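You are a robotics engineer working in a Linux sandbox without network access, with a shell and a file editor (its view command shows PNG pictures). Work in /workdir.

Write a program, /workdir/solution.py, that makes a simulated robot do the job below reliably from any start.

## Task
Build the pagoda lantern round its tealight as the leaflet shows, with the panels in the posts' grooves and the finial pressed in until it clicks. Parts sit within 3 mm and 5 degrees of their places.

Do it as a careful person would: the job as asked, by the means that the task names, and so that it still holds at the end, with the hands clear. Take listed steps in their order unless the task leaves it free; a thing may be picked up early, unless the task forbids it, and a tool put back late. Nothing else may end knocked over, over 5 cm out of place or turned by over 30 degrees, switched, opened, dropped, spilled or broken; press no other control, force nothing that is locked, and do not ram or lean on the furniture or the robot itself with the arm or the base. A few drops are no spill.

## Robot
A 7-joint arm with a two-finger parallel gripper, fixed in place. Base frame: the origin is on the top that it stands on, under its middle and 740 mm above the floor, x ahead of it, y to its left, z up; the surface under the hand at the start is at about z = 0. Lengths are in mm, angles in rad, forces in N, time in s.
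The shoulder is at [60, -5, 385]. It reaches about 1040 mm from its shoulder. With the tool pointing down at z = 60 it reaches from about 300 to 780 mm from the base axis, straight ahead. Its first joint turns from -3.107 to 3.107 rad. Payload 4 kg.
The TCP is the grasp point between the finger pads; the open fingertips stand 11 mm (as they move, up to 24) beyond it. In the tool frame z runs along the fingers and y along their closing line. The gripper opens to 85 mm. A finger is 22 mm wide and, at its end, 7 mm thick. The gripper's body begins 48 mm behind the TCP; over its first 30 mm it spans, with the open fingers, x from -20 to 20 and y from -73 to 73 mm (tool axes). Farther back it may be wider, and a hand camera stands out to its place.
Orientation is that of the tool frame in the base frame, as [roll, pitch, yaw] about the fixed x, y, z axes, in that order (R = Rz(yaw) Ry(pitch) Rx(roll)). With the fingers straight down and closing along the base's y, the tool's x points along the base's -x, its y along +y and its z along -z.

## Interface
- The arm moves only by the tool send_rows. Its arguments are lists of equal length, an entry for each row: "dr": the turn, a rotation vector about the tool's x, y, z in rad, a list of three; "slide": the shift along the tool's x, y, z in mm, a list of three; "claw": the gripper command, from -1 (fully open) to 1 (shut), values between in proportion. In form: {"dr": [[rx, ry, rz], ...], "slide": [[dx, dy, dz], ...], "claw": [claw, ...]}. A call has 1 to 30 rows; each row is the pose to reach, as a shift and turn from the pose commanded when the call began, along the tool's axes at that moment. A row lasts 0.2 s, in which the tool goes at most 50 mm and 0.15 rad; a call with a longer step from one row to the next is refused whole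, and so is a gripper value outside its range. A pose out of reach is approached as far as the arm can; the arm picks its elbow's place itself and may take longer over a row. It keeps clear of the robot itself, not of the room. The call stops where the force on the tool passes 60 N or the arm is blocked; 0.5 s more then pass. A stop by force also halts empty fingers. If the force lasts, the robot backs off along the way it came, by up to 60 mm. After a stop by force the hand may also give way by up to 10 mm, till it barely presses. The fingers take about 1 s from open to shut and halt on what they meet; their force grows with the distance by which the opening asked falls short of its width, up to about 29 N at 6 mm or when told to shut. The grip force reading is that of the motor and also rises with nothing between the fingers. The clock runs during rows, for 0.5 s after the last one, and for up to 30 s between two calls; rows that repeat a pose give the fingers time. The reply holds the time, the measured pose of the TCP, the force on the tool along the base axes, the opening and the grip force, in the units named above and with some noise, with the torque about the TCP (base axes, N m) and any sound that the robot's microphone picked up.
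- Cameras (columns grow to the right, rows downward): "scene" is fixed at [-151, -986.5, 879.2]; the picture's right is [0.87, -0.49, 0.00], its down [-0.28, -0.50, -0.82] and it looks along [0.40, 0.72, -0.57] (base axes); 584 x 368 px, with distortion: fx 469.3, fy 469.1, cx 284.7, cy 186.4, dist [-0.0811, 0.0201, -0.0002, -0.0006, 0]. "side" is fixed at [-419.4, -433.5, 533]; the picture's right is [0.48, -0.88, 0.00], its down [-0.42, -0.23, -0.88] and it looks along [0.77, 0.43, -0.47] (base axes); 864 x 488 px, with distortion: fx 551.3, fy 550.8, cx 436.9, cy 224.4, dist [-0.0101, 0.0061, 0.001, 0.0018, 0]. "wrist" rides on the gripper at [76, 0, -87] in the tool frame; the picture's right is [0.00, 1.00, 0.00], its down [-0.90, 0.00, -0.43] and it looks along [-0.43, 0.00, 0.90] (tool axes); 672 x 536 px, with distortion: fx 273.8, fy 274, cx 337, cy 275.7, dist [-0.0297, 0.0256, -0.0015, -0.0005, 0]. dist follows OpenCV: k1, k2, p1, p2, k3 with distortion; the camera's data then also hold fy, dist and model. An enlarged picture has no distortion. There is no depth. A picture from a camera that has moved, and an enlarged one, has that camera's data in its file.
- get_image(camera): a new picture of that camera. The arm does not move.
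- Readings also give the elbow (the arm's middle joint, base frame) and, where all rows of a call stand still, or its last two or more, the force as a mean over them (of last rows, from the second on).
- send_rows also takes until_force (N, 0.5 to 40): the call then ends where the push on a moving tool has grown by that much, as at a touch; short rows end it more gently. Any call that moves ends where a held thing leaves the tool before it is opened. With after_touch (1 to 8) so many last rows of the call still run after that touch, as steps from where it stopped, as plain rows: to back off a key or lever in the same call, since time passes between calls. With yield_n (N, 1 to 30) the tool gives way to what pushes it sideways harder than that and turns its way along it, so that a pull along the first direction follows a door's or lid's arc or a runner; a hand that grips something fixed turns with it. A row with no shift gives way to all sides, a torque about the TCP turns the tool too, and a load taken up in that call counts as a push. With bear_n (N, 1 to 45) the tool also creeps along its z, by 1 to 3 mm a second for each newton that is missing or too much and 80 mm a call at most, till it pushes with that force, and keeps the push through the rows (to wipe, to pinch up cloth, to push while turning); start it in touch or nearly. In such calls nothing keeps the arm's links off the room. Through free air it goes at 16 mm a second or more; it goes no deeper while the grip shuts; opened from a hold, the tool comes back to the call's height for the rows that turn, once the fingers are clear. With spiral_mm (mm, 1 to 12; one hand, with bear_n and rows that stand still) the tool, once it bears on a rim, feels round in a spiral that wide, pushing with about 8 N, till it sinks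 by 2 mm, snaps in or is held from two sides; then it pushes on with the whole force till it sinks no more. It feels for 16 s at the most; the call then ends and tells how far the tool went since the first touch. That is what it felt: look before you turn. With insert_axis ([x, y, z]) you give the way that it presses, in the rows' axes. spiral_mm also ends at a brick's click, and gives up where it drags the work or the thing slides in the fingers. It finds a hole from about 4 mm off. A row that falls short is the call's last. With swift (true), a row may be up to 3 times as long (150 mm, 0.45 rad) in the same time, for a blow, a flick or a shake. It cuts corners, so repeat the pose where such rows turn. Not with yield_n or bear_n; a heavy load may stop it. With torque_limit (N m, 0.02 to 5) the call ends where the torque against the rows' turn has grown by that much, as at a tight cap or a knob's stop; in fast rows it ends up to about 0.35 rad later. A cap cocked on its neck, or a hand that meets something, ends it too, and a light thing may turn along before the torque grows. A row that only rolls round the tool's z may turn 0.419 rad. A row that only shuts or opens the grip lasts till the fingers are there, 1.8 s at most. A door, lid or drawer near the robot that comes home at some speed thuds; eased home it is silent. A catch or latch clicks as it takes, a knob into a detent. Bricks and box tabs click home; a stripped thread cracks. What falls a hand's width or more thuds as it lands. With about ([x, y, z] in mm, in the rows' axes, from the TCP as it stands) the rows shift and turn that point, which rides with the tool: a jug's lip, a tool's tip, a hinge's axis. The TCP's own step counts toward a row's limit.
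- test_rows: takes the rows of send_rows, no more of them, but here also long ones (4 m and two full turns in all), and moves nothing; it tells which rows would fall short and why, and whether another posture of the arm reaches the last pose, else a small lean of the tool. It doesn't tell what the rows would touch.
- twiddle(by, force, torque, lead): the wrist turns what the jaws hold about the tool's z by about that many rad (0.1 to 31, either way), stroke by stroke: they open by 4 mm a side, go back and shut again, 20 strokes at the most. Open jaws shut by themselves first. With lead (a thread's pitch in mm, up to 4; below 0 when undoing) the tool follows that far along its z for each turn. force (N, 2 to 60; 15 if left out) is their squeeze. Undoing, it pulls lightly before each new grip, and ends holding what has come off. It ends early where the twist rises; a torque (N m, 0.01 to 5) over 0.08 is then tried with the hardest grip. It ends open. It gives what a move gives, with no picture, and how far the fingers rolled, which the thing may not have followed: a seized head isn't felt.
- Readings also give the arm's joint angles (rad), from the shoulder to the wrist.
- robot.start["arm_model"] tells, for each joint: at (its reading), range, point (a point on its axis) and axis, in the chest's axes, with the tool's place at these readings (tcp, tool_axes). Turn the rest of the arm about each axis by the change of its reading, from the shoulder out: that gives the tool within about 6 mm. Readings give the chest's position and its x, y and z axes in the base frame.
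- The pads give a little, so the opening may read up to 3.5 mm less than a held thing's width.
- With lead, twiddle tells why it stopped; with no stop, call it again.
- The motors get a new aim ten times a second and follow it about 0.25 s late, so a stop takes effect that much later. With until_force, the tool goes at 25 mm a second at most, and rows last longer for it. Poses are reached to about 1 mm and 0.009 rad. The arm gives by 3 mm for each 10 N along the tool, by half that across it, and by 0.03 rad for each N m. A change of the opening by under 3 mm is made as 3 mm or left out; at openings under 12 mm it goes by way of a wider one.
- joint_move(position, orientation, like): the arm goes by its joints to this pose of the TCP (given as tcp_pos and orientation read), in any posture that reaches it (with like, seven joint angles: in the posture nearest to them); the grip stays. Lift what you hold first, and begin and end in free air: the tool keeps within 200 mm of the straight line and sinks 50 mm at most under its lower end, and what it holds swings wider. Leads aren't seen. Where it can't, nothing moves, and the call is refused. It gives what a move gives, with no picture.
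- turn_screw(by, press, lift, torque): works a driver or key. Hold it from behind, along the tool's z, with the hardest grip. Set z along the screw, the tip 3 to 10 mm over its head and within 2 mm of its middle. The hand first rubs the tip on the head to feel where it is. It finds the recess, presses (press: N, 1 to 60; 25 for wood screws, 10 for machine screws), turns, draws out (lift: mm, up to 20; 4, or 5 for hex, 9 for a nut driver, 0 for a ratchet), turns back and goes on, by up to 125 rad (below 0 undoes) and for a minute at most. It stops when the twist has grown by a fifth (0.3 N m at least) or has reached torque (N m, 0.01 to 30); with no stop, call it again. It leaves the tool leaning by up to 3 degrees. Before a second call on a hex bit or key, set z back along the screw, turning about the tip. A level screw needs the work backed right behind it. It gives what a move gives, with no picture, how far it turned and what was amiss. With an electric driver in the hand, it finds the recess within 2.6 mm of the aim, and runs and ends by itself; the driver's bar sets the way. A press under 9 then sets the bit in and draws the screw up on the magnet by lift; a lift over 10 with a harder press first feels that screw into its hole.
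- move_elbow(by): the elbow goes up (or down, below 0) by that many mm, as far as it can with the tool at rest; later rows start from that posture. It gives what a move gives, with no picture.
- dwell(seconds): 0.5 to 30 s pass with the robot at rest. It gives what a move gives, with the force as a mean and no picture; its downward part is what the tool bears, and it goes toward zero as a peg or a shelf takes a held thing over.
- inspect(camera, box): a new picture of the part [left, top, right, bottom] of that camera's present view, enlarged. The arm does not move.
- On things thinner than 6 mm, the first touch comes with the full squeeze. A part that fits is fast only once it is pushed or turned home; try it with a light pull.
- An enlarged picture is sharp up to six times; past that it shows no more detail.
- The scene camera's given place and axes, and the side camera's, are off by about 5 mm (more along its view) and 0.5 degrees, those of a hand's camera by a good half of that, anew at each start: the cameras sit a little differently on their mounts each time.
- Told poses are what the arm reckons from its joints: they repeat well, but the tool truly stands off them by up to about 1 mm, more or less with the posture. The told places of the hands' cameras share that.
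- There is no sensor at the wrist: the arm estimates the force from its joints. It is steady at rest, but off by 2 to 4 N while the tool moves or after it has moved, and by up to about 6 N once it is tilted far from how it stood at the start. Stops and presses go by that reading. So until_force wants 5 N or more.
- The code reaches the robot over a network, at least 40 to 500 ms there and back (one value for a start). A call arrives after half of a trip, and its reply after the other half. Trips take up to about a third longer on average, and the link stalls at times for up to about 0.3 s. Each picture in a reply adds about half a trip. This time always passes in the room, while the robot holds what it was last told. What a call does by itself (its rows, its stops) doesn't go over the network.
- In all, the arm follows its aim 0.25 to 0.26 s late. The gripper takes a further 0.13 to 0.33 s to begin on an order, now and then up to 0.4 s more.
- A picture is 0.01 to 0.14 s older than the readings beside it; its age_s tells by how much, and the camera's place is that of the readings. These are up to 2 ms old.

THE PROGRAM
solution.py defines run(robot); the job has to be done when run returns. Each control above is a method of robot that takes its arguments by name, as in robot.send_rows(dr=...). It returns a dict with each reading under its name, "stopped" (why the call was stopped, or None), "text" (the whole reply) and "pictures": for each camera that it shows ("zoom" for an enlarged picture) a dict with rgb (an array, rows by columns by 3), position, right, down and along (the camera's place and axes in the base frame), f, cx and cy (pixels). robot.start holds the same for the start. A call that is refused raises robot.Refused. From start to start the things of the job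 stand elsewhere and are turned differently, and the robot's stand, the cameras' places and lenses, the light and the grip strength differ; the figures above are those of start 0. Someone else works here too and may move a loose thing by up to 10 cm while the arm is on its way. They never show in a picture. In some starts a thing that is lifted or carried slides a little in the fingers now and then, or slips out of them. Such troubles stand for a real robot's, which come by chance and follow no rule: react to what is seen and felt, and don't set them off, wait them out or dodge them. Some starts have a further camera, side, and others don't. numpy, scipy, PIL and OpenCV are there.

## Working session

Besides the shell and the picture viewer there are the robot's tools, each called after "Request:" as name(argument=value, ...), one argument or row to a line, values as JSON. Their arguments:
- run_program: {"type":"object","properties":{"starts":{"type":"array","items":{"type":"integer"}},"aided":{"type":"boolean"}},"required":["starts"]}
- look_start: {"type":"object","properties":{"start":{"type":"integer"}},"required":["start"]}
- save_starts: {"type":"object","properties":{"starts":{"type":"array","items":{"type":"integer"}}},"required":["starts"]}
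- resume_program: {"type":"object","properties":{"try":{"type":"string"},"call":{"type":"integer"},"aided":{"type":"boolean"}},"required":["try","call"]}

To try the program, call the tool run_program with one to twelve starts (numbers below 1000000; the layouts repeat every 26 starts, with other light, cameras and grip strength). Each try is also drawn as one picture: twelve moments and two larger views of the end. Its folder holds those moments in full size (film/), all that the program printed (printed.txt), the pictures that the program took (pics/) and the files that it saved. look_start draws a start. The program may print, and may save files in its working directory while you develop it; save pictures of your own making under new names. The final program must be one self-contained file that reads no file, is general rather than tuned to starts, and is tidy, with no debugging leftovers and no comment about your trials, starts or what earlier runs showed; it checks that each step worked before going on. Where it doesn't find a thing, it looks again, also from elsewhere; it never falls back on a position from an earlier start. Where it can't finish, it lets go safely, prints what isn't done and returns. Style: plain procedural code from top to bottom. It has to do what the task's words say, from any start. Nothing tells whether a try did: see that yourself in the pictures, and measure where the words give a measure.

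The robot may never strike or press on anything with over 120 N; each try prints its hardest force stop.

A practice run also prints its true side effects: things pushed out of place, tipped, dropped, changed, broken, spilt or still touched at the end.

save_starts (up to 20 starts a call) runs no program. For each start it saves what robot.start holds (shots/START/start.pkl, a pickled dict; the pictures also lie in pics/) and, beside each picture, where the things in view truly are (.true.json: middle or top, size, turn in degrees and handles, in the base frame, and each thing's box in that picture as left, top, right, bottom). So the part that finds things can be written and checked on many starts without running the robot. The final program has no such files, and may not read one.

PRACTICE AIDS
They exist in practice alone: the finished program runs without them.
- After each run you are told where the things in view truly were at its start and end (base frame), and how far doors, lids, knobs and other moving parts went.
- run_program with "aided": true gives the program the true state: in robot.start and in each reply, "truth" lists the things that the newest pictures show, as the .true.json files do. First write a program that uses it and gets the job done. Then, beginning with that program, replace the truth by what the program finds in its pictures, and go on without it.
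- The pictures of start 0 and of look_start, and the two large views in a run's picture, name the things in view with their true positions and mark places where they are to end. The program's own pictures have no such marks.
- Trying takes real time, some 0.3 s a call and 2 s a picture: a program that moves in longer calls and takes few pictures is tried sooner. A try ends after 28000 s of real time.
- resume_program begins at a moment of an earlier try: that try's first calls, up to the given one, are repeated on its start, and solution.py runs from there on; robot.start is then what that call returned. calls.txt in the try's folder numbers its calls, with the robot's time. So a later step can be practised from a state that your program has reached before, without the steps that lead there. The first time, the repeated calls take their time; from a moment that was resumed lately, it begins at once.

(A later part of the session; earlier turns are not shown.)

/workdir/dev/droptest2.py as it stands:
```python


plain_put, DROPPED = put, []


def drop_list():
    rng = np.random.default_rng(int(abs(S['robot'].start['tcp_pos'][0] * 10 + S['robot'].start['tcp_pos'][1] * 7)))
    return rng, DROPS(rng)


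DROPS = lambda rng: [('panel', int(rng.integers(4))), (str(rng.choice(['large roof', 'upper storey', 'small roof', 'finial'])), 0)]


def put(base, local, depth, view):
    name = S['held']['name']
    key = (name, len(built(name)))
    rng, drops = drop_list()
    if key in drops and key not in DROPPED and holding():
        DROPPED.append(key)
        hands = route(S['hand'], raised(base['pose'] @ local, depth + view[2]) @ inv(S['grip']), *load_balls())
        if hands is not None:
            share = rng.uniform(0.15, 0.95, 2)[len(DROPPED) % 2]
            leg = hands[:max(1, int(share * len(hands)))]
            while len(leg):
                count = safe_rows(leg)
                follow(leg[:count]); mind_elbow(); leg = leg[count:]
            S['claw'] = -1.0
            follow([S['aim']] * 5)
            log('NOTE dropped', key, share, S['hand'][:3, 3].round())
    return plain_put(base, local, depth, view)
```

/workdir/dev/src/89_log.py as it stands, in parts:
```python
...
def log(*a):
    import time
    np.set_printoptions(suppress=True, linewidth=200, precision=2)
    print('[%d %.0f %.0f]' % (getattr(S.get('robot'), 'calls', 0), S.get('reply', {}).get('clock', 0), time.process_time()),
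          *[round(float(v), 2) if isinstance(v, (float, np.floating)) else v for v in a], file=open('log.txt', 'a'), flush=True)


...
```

Request:
run_program(
  starts=[0,2,3,6,8,10,16,24],
  aided=true,
)

```text
start 0: the program ran to its end; ended at 1346 s after 498 calls; force stops 0; side effects: none; picture: runs/042_start0/film.png
truly, at the start (base frame, mm): lantern plinth middle [427.0, 152.0, 12.0], turned -95.0 degrees; battery tealight middle [302.0, -365.0, 17.0], turned -46.0 degrees; grooved post middle [775.0, 287.0, 66.0], turned -135.0 degrees; fretwork panel middle [651.0, 390.0, 57.0], turned -135.0 degrees; grooved post middle [737.0, 249.0, 66.0], turned -135.0 degrees; fretwork panel middle [572.0, 310.0, 57.0], turned -135.0 degrees; grooved post middle [699.0, 211.0, 66.0], turned -135.0 degrees; fretwork panel middle [708.0, 333.0, 57.0], turned -135.0 degrees; grooved post middle [660.0, 173.0, 66.0], turned -135.0 degrees; fretwork panel middle [629.0, 254.0, 57.0], turned -135.0 degrees; large roof middle [218.0, 61.0, 27.0], turned -138.0 degrees; upper storey middle [468.0, -255.0, 25.0], turned 151.0 degrees; small roof middle [89.0, -285.0, 23.0], turned -66.0 degrees; brass finial middle [533.0, -130.0, 10.0], turned 32.0 degrees
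truly, at the end (base frame, mm): lantern plinth middle [427.0, 152.0, 12.0], turned -95.0 degrees; battery tealight middle [427.0, 152.0, 35.0], turned 39.0 degrees; grooved post middle [379.0, 112.0, 66.0], turned 85.0 degrees; fretwork panel middle [423.0, 109.0, 73.0], turned -5.0 degrees; grooved post middle [387.0, 200.0, 66.0], turned 85.0 degrees; fretwork panel middle [431.0, 196.0, 73.0], turned 175.0 degrees; grooved post middle [474.0, 192.0, 66.0], turned 175.0 degrees; fretwork panel middle [383.0, 156.0, 73.0], turned 84.0 degrees; grooved post middle [466.0, 105.0, 66.0], turned 175.0 degrees; fretwork panel middle [471.0, 148.0, 73.0], turned -95.0 degrees; large roof middle [259.0, 283.0, 27.0], turned -135.0 degrees; upper storey middle [468.0, -255.0, 25.0], turned 151.0 degrees; small roof middle [89.0, -285.0, 23.0], turned -66.0 degrees; brass finial middle [533.0, -130.0, 10.0], turned 32.0 degrees
Not done: not in place: large roof, upper storey, small roof, finial

start 2: the program ran to its end; ended at 1203 s after 542 calls; force stops 0; side effects: none; picture: runs/042_start2/film.png
truly, at the start (base frame, mm): lantern plinth middle [348.0, 153.0, 12.0], turned -79.0 degrees; battery tealight middle [165.0, -152.0, 17.0], turned 157.0 degrees; grooved post middle [704.0, 287.0, 66.0], turned -135.0 degrees; fretwork panel middle [581.0, 390.0, 57.0], turned -135.0 degrees; grooved post middle [666.0, 249.0, 66.0], turned -135.0 degrees; fretwork panel middle [501.0, 310.0, 57.0], turned -135.0 degrees; grooved post middle [628.0, 211.0, 66.0], turned -135.0 degrees; fretwork panel middle [637.0, 333.0, 57.0], turned -135.0 degrees; grooved post middle [590.0, 173.0, 66.0], turned -135.0 degrees; fretwork panel middle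 [558.0, 254.0, 57.0], turned -135.0 degrees; large roof middle [426.0, -51.0, 27.0], turned 50.0 degrees; upper storey middle [208.0, -428.0, 25.0], turned -38.0 degrees; small roof middle [4.0, -290.0, 23.0], turned -13.0 degrees; brass finial middle [178.0, -368.0, 10.0], turned 174.0 degrees; leaflet middle [784.0, 152.0, 133.0], turned -144.0 degrees
truly, at the end (base frame, mm): lantern plinth middle [348.0, 153.0, 12.0], turned -79.0 degrees; battery tealight middle [349.0, 152.0, 35.0], turned -123.0 degrees; grooved post middle [314.0, 102.0, 66.0], turned 101.0 degrees; fretwork panel middle [363.0, 161.0, 48.0], turned -85.0 degrees; grooved post middle [297.0, 188.0, 66.0], turned 102.0 degrees; fretwork panel middle [358.0, 110.0, 73.0], turned -169.0 degrees; grooved post middle [400.0, 118.0, 66.0], turned 101.0 degrees; fretwork panel middle [340.0, 197.0, 73.0], turned -169.0 degrees; grooved post middle [383.0, 205.0, 66.0], turned 100.0 degrees; fretwork panel middle [305.0, 144.0, 73.0], turned 101.0 degrees; large roof middle [349.0, 153.0, 144.0], turned 102.0 degrees; upper storey middle [350.0, 152.0, 187.0], turned 12.0 degrees; small roof middle [350.0, 153.0, 228.0], turned 12.0 degrees; brass finial middle [348.0, 152.0, 267.0], turned -34.0 degrees
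Not done: not in place: finial

start 3: the program ran to its end; ended at 745 s after 294 calls; force stops 0; side effects: none; picture: runs/042_start3/film.png
truly, at the start (base frame, mm): lantern plinth middle [428.0, 20.0, 12.0], turned 180.0 degrees; battery tealight middle [133.0, -457.0, 17.0], turned -46.0 degrees; grooved post middle [704.0, 216.0, 66.0], turned -135.0 degrees; fretwork panel middle [581.0, 319.0, 57.0], turned -135.0 degrees; grooved post middle [666.0, 178.0, 66.0], turned -135.0 degrees; fretwork panel middle [501.0, 240.0, 57.0], turned -135.0 degrees; grooved post middle [628.0, 140.0, 66.0], turned -135.0 degrees; fretwork panel middle [637.0, 262.0, 57.0], turned -135.0 degrees; grooved post middle [590.0, 102.0, 66.0], turned -135.0 degrees; fretwork panel middle [558.0, 183.0, 57.0], turned -135.0 degrees; large roof middle [152.0, -187.0, 27.0], turned -131.0 degrees; upper storey middle [361.0, -139.0, 25.0], turned -124.0 degrees; small roof middle [37.0, -332.0, 23.0], turned -38.0 degrees; brass finial middle [206.0, -277.0, 10.0], turned 39.0 degrees; leaflet middle [760.0, -32.0, 133.0], turned -139.0 degrees
truly, at the end (base frame, mm): lantern plinth middle [428.0, 20.0, 12.0], turned 180.0 degrees; battery tealight middle [429.0, 20.0, 35.0], turned 44.0 degrees; grooved post middle [473.0, 64.0, 66.0], turned -180.0 degrees; fretwork panel middle [473.0, 21.0, 73.0], turned -90.0 degrees; grooved post middle [385.0, 64.0, 66.0], turned 180.0 degrees; fretwork panel middle [428.0, -24.0, 73.0], turned 180.0 degrees; grooved post middle [472.0, -24.0, 66.0], turned 180.0 degrees; fretwork panel middle [637.0, 262.0, 57.0], turned -135.0 degrees; grooved post middle [385.0, -23.0, 66.0], turned 180.0 degrees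; fretwork panel middle [429.0, 64.0, 73.0], turned 180.0 degrees; large roof middle [152.0, -187.0, 27.0], turned -131.0 degrees; upper storey middle [361.0, -139.0, 25.0], turned -124.0 degrees; small roof middle [37.0, -332.0, 23.0], turned -38.0 degrees; brass finial middle [206.0, -277.0, 10.0], turned 39.0 degrees
Not done: not in place: panel, large roof, upper storey, small roof, finial

start 6: the program ran to its end; ended at 1424 s after 555 calls; force stops 0; side effects: none; picture: runs/042_start6/film.png
truly, at the start (base frame, mm): lantern plinth middle [348.0, 103.0, 12.0], turned 5.0 degrees; battery tealight middle [394.0, -322.0, 17.0], turned -29.0 degrees; grooved post middle [704.0, 216.0, 66.0], turned -135.0 degrees; fretwork panel middle [581.0, 319.0, 57.0], turned -135.0 degrees; grooved post middle [666.0, 178.0, 66.0], turned -135.0 degrees; fretwork panel middle [501.0, 240.0, 57.0], turned -135.0 degrees; grooved post middle [628.0, 140.0, 66.0], turned -135.0 degrees; fretwork panel middle [637.0, 262.0, 57.0], turned -135.0 degrees; grooved post middle [590.0, 102.0, 66.0], turned -135.0 degrees; fretwork panel middle [558.0, 183.0, 57.0], turned -135.0 degrees; large roof middle [125.0, -218.0, 27.0], turned -127.0 degrees; upper storey middle [251.0, -50.0, 25.0], turned -121.0 degrees; small roof middle [29.0, -402.0, 23.0], turned 55.0 degrees; brass finial middle [243.0, -337.0, 10.0], turned 7.0 degrees; leaflet middle [783.0, -75.0, 133.0], turned -129.0 degrees
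truly, at the end (base frame, mm): lantern plinth middle [348.0, 104.0, 12.0], turned 5.0 degrees; battery tealight middle [348.0, 103.0, 35.0], turned 44.0 degrees; grooved post middle [300.0, 143.0, 66.0], turned -175.0 degrees; fretwork panel middle [345.0, 148.0, 73.0], turned -174.0 degrees; grooved post middle [396.0, 63.0, 66.0], turned -175.0 degrees; fretwork panel middle [392.0, 108.0, 73.0], turned -85.0 degrees; grooved post middle [309.0, 55.0, 66.0], turned -175.0 degrees; fretwork panel middle [353.0, 59.0, 73.0], turned -175.0 degrees; grooved post middle [388.0, 151.0, 66.0], turned -175.0 degrees; fretwork panel middle [384.0, 100.0, 125.0], turned -131.0 degrees; large roof middle [125.0, -218.0, 27.0], turned -127.0 degrees; upper storey middle [251.0, -50.0, 25.0], turned -121.0 degrees; small roof middle [29.0, -402.0, 23.0], turned 55.0 degrees; brass finial middle [243.0, -337.0, 10.0], turned 7.0 degrees
Not done: not in place: panel, large roof, upper storey, small roof, finial

start 8: the program ran to its end; ended at 1111 s after 461 calls; force stops 0; side effects: none; picture: runs/042_start8/film.png
truly, at the start (base frame, mm): lantern plinth middle [448.0, 142.0, 12.0], turned 130.0 degrees; battery tealight middle [300.0, -233.0, 17.0], turned -52.0 degrees; grooved post middle [704.0, 287.0, 66.0], turned -135.0 degrees; fretwork panel middle [581.0, 390.0, 57.0], turned -135.0 degrees; grooved post middle [666.0, 249.0, 66.0], turned -135.0 degrees; fretwork panel middle [501.0, 310.0, 57.0], turned -135.0 degrees; grooved post middle [628.0, 211.0, 66.0], turned -135.0 degrees; fretwork panel middle [637.0, 333.0, 57.0], turned -135.0 degrees; grooved post middle [590.0, 173.0, 66.0], turned -135.0 degrees; fretwork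 panel middle [558.0, 254.0, 57.0], turned -135.0 degrees; large roof middle [337.0, -58.0, 27.0], turned -49.0 degrees; upper storey middle [184.0, -133.0, 25.0], turned 60.0 degrees; small roof middle [49.0, -315.0, 23.0], turned -110.0 degrees; brass finial middle [250.0, 50.0, 10.0], turned -123.0 degrees
truly, at the end (base frame, mm): lantern plinth middle [448.0, 142.0, 12.0], turned 130.0 degrees; battery tealight middle [448.0, 142.0, 35.0], turned -12.0 degrees; grooved post middle [511.0, 137.0, 66.0], turned 131.0 degrees; fretwork panel middle [415.0, 113.0, 73.0], turned -50.0 degrees; grooved post middle [443.0, 80.0, 66.0], turned 130.0 degrees; fretwork panel middle [476.0, 108.0, 73.0], turned -140.0 degrees; grooved post middle [386.0, 147.0, 66.0], turned 130.0 degrees; fretwork panel middle [419.0, 175.0, 73.0], turned -140.0 degrees; grooved post middle [453.0, 204.0, 66.0], turned 129.0 degrees; fretwork panel middle [482.0, 170.0, 73.0], turned 131.0 degrees; large roof middle [449.0, 142.0, 144.0], turned 130.0 degrees; upper storey middle [449.0, 142.0, 187.0], turned 131.0 degrees; small roof middle [449.0, 142.0, 228.0], turned 41.0 degrees; brass finial middle [449.0, 142.0, 264.0], turned -56.0 degrees
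The lantern is built and the finial clicked.

start 10: the program ran to its end; ended at 621 s after 269 calls; force stops 0; side effects: none; picture: runs/042_start10/film.png
truly, at the start (base frame, mm): lantern plinth middle [460.0, 69.0, 12.0], turned 47.0 degrees; battery tealight middle [271.0, -426.0, 17.0], turned 100.0 degrees; grooved post middle [704.0, 216.0, 66.0], turned -135.0 degrees; fretwork panel middle [581.0, 319.0, 57.0], turned -135.0 degrees; grooved post middle [666.0, 178.0, 66.0], turned -135.0 degrees; fretwork panel middle [501.0, 240.0, 57.0], turned -135.0 degrees; grooved post middle [628.0, 140.0, 66.0], turned -135.0 degrees; fretwork panel middle [637.0, 262.0, 57.0], turned -135.0 degrees; grooved post middle [590.0, 102.0, 66.0], turned -135.0 degrees; fretwork panel middle [558.0, 183.0, 57.0], turned -135.0 degrees; large roof middle [144.0, -202.0, 27.0], turned -133.0 degrees; upper storey middle [280.0, -326.0, 25.0], turned 50.0 degrees; small roof middle [32.0, -320.0, 23.0], turned -145.0 degrees; brass finial middle [210.0, -21.0, 10.0], turned 73.0 degrees
truly, at the end (base frame, mm): lantern plinth middle [460.0, 69.0, 12.0], turned 47.0 degrees; battery tealight middle [460.0, 69.0, 35.0], turned 170.0 degrees; grooved post middle [458.0, 131.0, 66.0], turned -133.0 degrees; fretwork panel middle [493.0, 39.0, 73.0], turned -133.0 degrees; grooved post middle [522.0, 72.0, 66.0], turned -132.0 degrees; fretwork panel middle [469.0, 219.0, 30.0], turned -134.0 degrees; grooved post middle [398.0, 67.0, 66.0], turned -133.0 degrees; fretwork panel middle [491.0, 101.0, 73.0], turned 137.0 degrees; grooved post middle [463.0, 7.0, 66.0], turned -132.0 degrees; fretwork panel middle [558.0, 183.0, 57.0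], turned -135.0 degrees; large roof middle [144.0, -202.0, 27.0], turned -133.0 degrees; upper storey middle [280.0, -326.0, 25.0], turned 50.0 degrees; small roof middle [32.0, -320.0, 23.0], turned -145.0 degrees; brass finial middle [210.0, -21.0, 10.0], turned 73.0 degrees
Not done: not in place: panel, panel, large roof, upper storey, small roof, finial

start 16: the program ran to its end; ended at 774 s after 308 calls; force stops 0; side effects: none; picture: runs/042_start16/film.png
truly, at the start (base frame, mm): lantern plinth middle [238.0, 196.0, 12.0], turned -155.0 degrees; battery tealight middle [290.0, -141.0, 17.0], turned 40.0 degrees; grooved post middle [669.0, 252.0, 66.0], turned -135.0 degrees; fretwork panel middle [545.0, 354.0, 57.0], turned -135.0 degrees; grooved post middle [631.0, 214.0, 66.0], turned -135.0 degrees; fretwork panel middle [466.0, 275.0, 57.0], turned -135.0 degrees; grooved post middle [593.0, 175.0, 66.0], turned -135.0 degrees; fretwork panel middle [602.0, 298.0, 57.0], turned -135.0 degrees; grooved post middle [554.0, 137.0, 66.0], turned -135.0 degrees; fretwork panel middle [523.0, 218.0, 57.0], turned -135.0 degrees; large roof middle [443.0, 35.0, 27.0], turned 154.0 degrees; upper storey middle [148.0, -156.0, 25.0], turned -17.0 degrees; small roof middle [-2.0, -280.0, 23.0], turned -161.0 degrees; brass finial middle [265.0, -270.0, 10.0], turned -135.0 degrees
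truly, at the end (base frame, mm): lantern plinth middle [238.0, 196.0, 12.0], turned -155.0 degrees; battery tealight middle [237.0, 195.0, 35.0], turned 110.0 degrees; grooved post middle [216.0, 137.0, 66.0], turned 25.0 degrees; fretwork panel middle [439.0, 321.0, 18.0], turned -135.0 degrees; grooved post middle [180.0, 217.0, 66.0], turned 115.0 degrees; fretwork panel middle [219.0, 236.0, 73.0], turned -155.0 degrees; grooved post middle [259.0, 254.0, 66.0], turned -155.0 degrees; fretwork panel middle [602.0, 298.0, 57.0], turned -135.0 degrees; grooved post middle [296.0, 174.0, 66.0], turned -155.0 degrees; fretwork panel middle [278.0, 215.0, 73.0], turned -65.0 degrees; large roof middle [443.0, 35.0, 27.0], turned 154.0 degrees; upper storey middle [148.0, -156.0, 25.0], turned -17.0 degrees; small roof middle [-2.0, -280.0, 23.0], turned -161.0 degrees; brass finial middle [265.0, -270.0, 10.0], turned -135.0 degrees
Not done: not in place: panel, panel, large roof, upper storey, small roof, finial

start 24: the program ran to its end; ended at 1064 s after 493 calls; force stops 0; side effects: none; picture: runs/042_start24/film.png
truly, at the start (base frame, mm): lantern plinth middle [512.0, 59.0, 12.0], turned -162.0 degrees; battery tealight middle [344.0, -34.0, 17.0], turned 2.0 degrees; grooved post middle [570.0, -351.0, 66.0], turned 135.0 degrees; fretwork panel middle [672.0, -227.0, 57.0], turned 135.0 degrees; grooved post middle [532.0, -313.0, 66.0], turned 135.0 degrees; fretwork panel middle [593.0, -148.0, 57.0], turned 135.0 degrees; grooved post middle [494.0, -274.0, 66.0], turned 135.0 degrees; fretwork panel middle [616.0, -284.0, 57.0], turned 135.0 degrees; grooved post middle [455.0, -236.0, 66.0], turned 135.0 degrees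; fretwork panel middle [537.0, -204.0, 57.0], turned 135.0 degrees; large roof middle [203.0, 227.0, 27.0], turned 134.0 degrees; upper storey middle [199.0, -105.0, 25.0], turned -170.0 degrees; small roof middle [103.0, 431.0, 23.0], turned 106.0 degrees; brass finial middle [304.0, 151.0, 10.0], turned -117.0 degrees; leaflet middle [366.0, -459.0, 133.0], turned 122.0 degrees
truly, at the end (base frame, mm): lantern plinth middle [512.0, 59.0, 12.0], turned -162.0 degrees; battery tealight middle [512.0, 59.0, 35.0], turned 20.0 degrees; grooved post middle [540.0, 114.0, 66.0], turned -162.0 degrees; fretwork panel middle [526.0, 17.0, 73.0], turned -162.0 degrees; grooved post middle [568.0, 31.0, 66.0], turned -162.0 degrees; fretwork panel middle [555.0, 72.0, 73.0], turned 108.0 degrees; grooved post middle [484.0, 4.0, 66.0], turned -162.0 degrees; fretwork panel middle [499.0, 101.0, 73.0], turned -162.0 degrees; grooved post middle [457.0, 87.0, 66.0], turned -162.0 degrees; fretwork panel middle [440.0, 220.0, 2.0], turned 0.0 degrees; large roof middle [203.0, 227.0, 27.0], turned 134.0 degrees; upper storey middle [198.0, -106.0, 25.0], turned -169.0 degrees; small roof middle [103.0, 431.0, 23.0], turned 106.0 degrees; brass finial middle [304.0, 151.0, 10.0], turned -117.0 degrees
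Not done: not in place: panel, large roof, upper storey, small roof, finial
```

```bash
cd /workdir; cat > dev/after.sh <<'E'
#!/bin/bash
# usage: after.sh run_start n [k] -> the n log lines after the k-th forced drop or loss
sed 's/  */ /g; s/the commanded pose is now.*one//' /workdir/runs/$1/log.txt | awk -v k=${3:-1} '/NOTE dropped/{c++} c>=k' | grep -vE "post top|lined up|\] fallen |\] survey|examine holder|REPLY send_rows None" | cut -c1-${W:-165} | head -n $2
E
chmod +x dev/after.sh; for s in 24 10 16; do echo "=== $s"; dev/after.sh 042_start$s 30; done
```

```text
=== 24
[225 504 47] NOTE dropped ('panel', 2) 0.49 [ 553. -144. 250.]
[225 504 47] LOST panel [ 553.4 -143.7 250.1 179.83 -0.08 -51.07] true ([593.0, -148.0, 57.0], 135.0, 0, [8.0, 106.0])
[239 535 51] examine panel [ 595. -147.5 135. ] -> [ 593.31 -148.21 5.99 -0.02 0.09 135. ] 0.98
[242 538 52] examine panel [462.5 -32.5 157.5] -> [ 467.63 -47.76 8.05 -0.11 -0.08 -171.68] 0.15
[245 542 54] examine panel [ 415. -172.5 157.5] -> [ 419.72 -166.18 7.95 0.13 0.03 118.45] 0.33
[246 542 55] examine panel [462.5 -85. 97.5] -> [ 446.59 -105.08 7.92 -0.22 -1.26 69.31] 0.32
[247 542 56] examine panel [ 430. -297.5 37.5] -> [ 428.09 -288.57 8.62 -0.09 0.95 39.46] 0.27
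[248 542 57] examine panel [ 432.5 -135. 157.5] -> [ 421.47 -142.25 7.99 -1.14 0.21 139.41] 0.31
[248 542 57] confirm panel [ 593.31 -148.21 5.99 -0.02 0.09 135. ] 0.9
[248 542 68] FOUND panel [ 449.49 -104.81 0.47 89.96 -0.42 -110.38] 89.96 0.8 [403.56 -87.75 0.5 ] true ([404.0, -88.0, 2.0], 69.0, 90, [0.0, 3.0])
[248 542 68] plan panel cost 2.23 pick [-16. 553. 105. 0. -0. -29.] place [ 8. 499. 253. -0. -0. -80.]
[252 566 69] take panel [ 592.54 -147.12 6.83 -0.09 -0.35 134.93] moved [ 1.31 -0.22 0.85] 0.95 true ([593.0, -148.0, 57.0], 135.0, 0, [8.0, 106.0])
[256 574 69] gap 2.9 33.5 [ 0.46 -0.14 -0.13]
[259 581 70] held panel [-0.16 0.04 0.75] [-0.02 0.49 0.01] 0.99 [0.99 0.9 0.9 0.75 0.99]
[259 581 70] base plinth [512.52 58.15 -0.05 -0.18 0.01 18.18] [-0.09 -0.6 0.31] 0.95
[263 596 70] lowered [-0.15 -0.94 -0.27] [-0.19 0.05 -0.06] False [-1.4, -0.3, 4.6]
[266 600 71] placed panel [-0.34 -0.15 -0.14 0.07 -0.01 -0.13] 0.99 true ([555.0, 72.0, 73.0], 108.0, 0, [24.0, 122.0])
[275 616 75] plan panel cost 39.29 pick [-13. 289. 16. -42. -40. -47.] place [ 7. 427. 241. -7. 31. 12.]
[275 616 75] plan panel cost 39.28 pick [-16. 301. 16. -40. -42. -44.] place [ 7. 427. 223. -7. 31. 12.]
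[275 616 75] plan panel cost 54.72 pick [-24. 294. 17. 37. -27. 54.] place [ 7. 428. 239. -9. 43. 11.]
[275 616 75] plan panel cost 54.29 pick [-21. 305. 17. 36. -29. 51.] place [ 7. 428. 221. -9. 43. 11.]
[275 616 75] plan panel cost 39.29 pick [-13. 289. 16. -42. -40. -47.] place [ 7. 427. 241. -7. 31. 12.]
[275 616 75] plan panel cost 39.28 pick [-16. 301. 16. -40. -42. -44.] place [ 7. 427. 223. -7. 31. 12.]
[275 616 76] plan panel cost 54.72 pick [-24. 294. 17. 37. -27. 54.] place [ 7. 428. 239. -9. 43. 11.]
[275 616 76] plan panel cost 54.29 pick [-21. 305. 17. 36. -29. 51.] place [ 7. 428. 221. -9. 43. 11.]
[275 616 76] plan panel cost 24.38 pick [-14. 316. 15. 2. 22. -7.] place [-13. 288. 46. 16. 15. -47.]
[275 616 76] plan panel cost 22.34 pick [-14. 332. 15. 1. 16. -7.] place [-16. 300. 46. 11. 11. -44.]
[275 616 76] plan panel cost 21.17 pick [-15. 384. 15. 1. 16. -6.] place [-22. 339. 46. 10. 13. -38.]
[275 616 76] plan panel cost 21.17 pick [-15. 366. 15. 1. 16. -6.] place [-20. 325. 46. 10. 12. -40.]
[280 630 77] take panel [ 357.66 -70.61 1.16 -90.02 -0.04 -110.65] moved [-0.07 -0.63 0. ] 0.93 true ([404.0, -88.0, 2.0], 69.0, 90, [0.0, 3.0])
=== 10
[206 474 47] NOTE dropped ('panel', 0) 0.55 [508. 180. 251.]
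[206 474 47] LOST panel [ 508. 180.5 250.9 -179.92 0.52 45.66] true ([469.0, 219.0, 30.0], -134.0, 90, [28.0, 31.0])
[222 515 51] examine panel [580. 320. 45.] -> [580.4 319.03 6.3 0.04 -0.09 44.99] 1.0
[223 515 51] examine panel [640. 265. 45.] -> [637.96 261.64 6.93 -0.44 -0.04 44.98] 0.98
[226 518 52] examine panel [557.5 182.5 45. ] -> [557.9 183.06 6.45 0. -0.01 45.01] 1.0
[227 518 52] examine panel [585. 215. 60.] -> [587.25 212.7 7.98 0.13 0.02 45. ] 0.67
[227 518 52] confirm panel [580.4 319.03 6.3 0.04 -0.09 44.99] 0.86
[227 518 52] confirm panel [637.96 261.64 6.93 -0.44 -0.04 44.98] 0.9
[227 518 52] confirm panel [557.9 183.06 6.45 0. -0.01 45.01] 0.84
[227 518 52] confirm panel [587.25 212.7 7.98 0.13 0.02 45. ] 0.57
[227 518 53] plan panel cost 1.15 pick [ 32. 610. 105. 0. 0. 13.] place [ 5. 435. 253. -0. 0. 42.]
[227 518 53] plan panel cost 1.47 pick [ 24. 634. 106. -0. -0. 21.] place [ 5. 435. 253. 0. 0. 42.]
[231 528 53] take panel [580.32 318.96 6.46 0.06 -0.25 45.04] moved [-0.1 0.02 0.16] 0.75 true ([581.0, 319.0, 57.0], -135.0, 0, [8.0, 106.0])
[235 537 53] gap 2.8 30.7 [-0.5 -0.22 -0.3 ]
[239 546 54] held panel [ 0.19 -0.03 0.75] [-0.09 -0.22 -0.14] 0.89 [0.89 0.9 0.8 0.73 0.89]
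[239 546 54] base plinth [460.24 69.5 -0.4 0.01 -0.03 47.31] [-0.09 0.21 -0.37] 0.94
[243 561 55] lowered [ 0.03 -0.46 -0.49] [ 0.1 0.02 -0.03] True [-0.1, 0.9, 0.7]
[246 566 55] placed panel [ 0.22 -0.53 -0.19 0.02 0.02 0.23] 0.95 true ([493.0, 40.0, 73.0], -132.0, 0, [24.0, 122.0])
[246 566 55] plan panel cost 1.76 pick [ 24. 634. 106. -0. -0. 21.] place [ 13. 442. 253. 0. 0. -56.]
[249 572 56] take panel [636.79 262.37 7.09 0.12 -0.43 45.03] moved [-0.31 1.35 0.17] 0.8 true ([637.0, 262.0, 57.0], -135.0, 0, [8.0, 106.0])
[253 580 56] gap 2.8 31.5 [ 0.06 0.06 -0.47]
[256 589 56] held panel [-0.39 -0.07 0.72] [-0.02 -0.14 -0.02] 0.85 [0.85 0.85 0.68 0.67 0.83]
[256 589 57] base plinth [460.25 69.03 -0.36 0.04 -0.05 47.23] [-0.34 -0.32 0.04] 0.94
[260 605 57] lowered [-0.09 0.61 0.03] [-0.09 -0.19 -0.23] True [0.6, 0.7, 0.4]
[263 609 57] placed panel [ 0.01 0.28 -0.26 -0.04 -0.01 -0.08] 0.95 true ([491.0, 101.0, 73.0], 137.0, 0, [24.0, 122.0])
[269 621 58] END rss 417
=== 16
[223 568 46] NOTE dropped ('panel', 0) 0.51 [428. 340. 251.]
[223 568 46] LOST panel [ 427.7 339.9 251.3 -179.82 -0.01 38. ] true ([602.0, 298.0, 57.0], -135.0, 0, [8.0, 106.0])
[237 599 49] examine panel [522.5 220. 45. ] -> [524. 218.5 7.41 -0.33 -0.58 44.99] 0.97
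[240 609 50] examine panel [602.5 297.5 45. ] -> [601.54 298.1 6.75 0.15 -0.2 44.95] 0.85
[243 613 51] examine panel [465. 275. 45.] -> [465.66 275.41 6.86 0.16 -0.1 44.91] 0.97
[244 613 52] examine panel [460. 160. 22.5] -> [469.85 158.04 8.03 -0.58 -0.3 45.27] 0.28
[248 625 54] examine panel [250. 300. 7.5] -> [247.35 281.81 8.01 0.07 -0.15 28.04] 0.23
[251 630 55] examine panel [345. 172.5 52.5] -> [347.15 169.28 7.99 -0.2 0.08 24.85] 0.16
[254 636 56] examine panel [565. 267.5 30. ] -> [583.18 279.19 8.04 0.07 0.25 44.89] 0.63
[254 636 56] confirm panel [524. 218.5 7.41 -0.33 -0.58 44.99] 0.85
[254 636 56] confirm panel [601.54 298.1 6.75 0.15 -0.2 44.95] 0.93
[254 636 56] confirm panel [465.66 275.41 6.86 0.16 -0.1 44.91] 0.88
[254 636 56] confirm panel [583.18 279.19 8.04 0.07 0.25 44.89] 0.46
[254 636 56] plan panel cost 9.2 pick [ 25. 514. 106. -3. 7. 20.] place [ 56. 286. 253. 4. 7. -31.]
[254 636 57] plan panel cost 8.95 pick [ 34. 490. 106. 0. 0. 11.] place [ 56. 284. 253. -0. -0. -31.]
[258 648 57] take panel [465.32 275.12 7.51 0.07 0.01 44.93] moved [-0.45 0.04 0.65] 0.83 true ([466.0, 275.0, 57.0], -135.0, 0, [8.0, 106.0])
[262 657 57] gap 2.8 32.2 [0.22 0.73 0.16]
[267 668 58] held panel [-0.02 0.07 0.59] [-0.24 -0.05 -0.13] 0.87 [0.87 0.87 0.68 0.61 0.87]
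[267 668 58] base plinth [237.9 195.93 0.17 -0.06 -0.17 24.44] [0.3 0.33 0.07] 0.93
[271 685 59] lowered [-0.53 0.27 -0.12] [0.19 0.17 0.24] True [-1.4, 0.7, -1.4]
[274 690 59] placed panel [-0.03 -0.05 -0.19 0.19 0.03 0.2 ] 0.87 true ([219.0, 236.0, 73.0], -155.0, 0, [24.0, 122.0])
[274 690 59] plan panel cost 10.08 pick [ 25. 512. 107. -0. -0. 20.] place [ 45. 305. 253. -1. 0. 70.]
[277 698 59] take panel [522.26 218.77 7.85 0.09 -0.22 45.01] moved [-1.04 1.42 0.45] 0.85 true ([523.0, 218.0, 57.0], -135.0, 0, [8.0, 106.0])
[281 708 59] gap 2.8 32.6 [0.36 0.34 0.09]
[284 715 60] held panel [0.38 0.09 0.18] [-0.24 -0.17 -0.18] 0.89 [0.89 0.88 0.84 0.73 0.89]
[284 715 61] base plinth [237.39 195.99 -0.03 -0.05 -0.17 24.52] [-0.45 0.27 -0.21] 0.96
[288 732 61] lowered [-0.34 0.32 0.03] [-0.05 0.03 -0.1 ] True [-0.8, 0.7, -1.5]
[291 737 62] placed panel [ 0.13 -0.6 -0.09 0.15 0.03 -0.03] 0.9 true ([278.0, 215.0, 73.0], -65.0, 0, [24.0, 122.0])
[308 774 66] END rss 429
```

```bash
cd /workdir && ls dev dev/src && wc -l dev/src/*.py
```

```text
dev:
after.sh
aid.py
build.sh
dims.py
drop.py
dropdata.py
droptest.py
droptest2.py
ev.sh
final.sh
fv.py
good_023.py
good_026.py
good_030.py
good_034_droptest.py
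good_035.py
good_040.py
lg.sh
lib0.py
maps.py
meas.py
off.py
resume.sh
rp.py
sheet.py
src
src_028
st.py
sub.py
surv.py
t1.py
t10.py
t11.py
t12.py
t13.py
t14.py
t15.py
t16.py
t17.py
t18.py
t19.py
t2.py
t20.py
t21.py
t22.py
t23.py
t24.py
t25.py
t26.py
t27.py
t28.py
t3.py
t4.py
t5.py
t6.py
t7.py
t8.py
t9.py
why.py
x1.py

dev/src:
10_base.py
20_models.py
30_vision.py
40_room.py
50_arm.py
55_spot.py
60_find.py
70_handle.py
80_run.py
89_log.py
    80 dev/src/10_base.py
   162 dev/src/20_models.py
   299 dev/src/30_vision.py
   104 dev/src/40_room.py
   310 dev/src/50_arm.py
   139 dev/src/55_spot.py
   269 dev/src/60_find.py
   398 dev/src/70_handle.py
   243 dev/src/80_run.py
    90 dev/src/89_log.py
  2094 total
```

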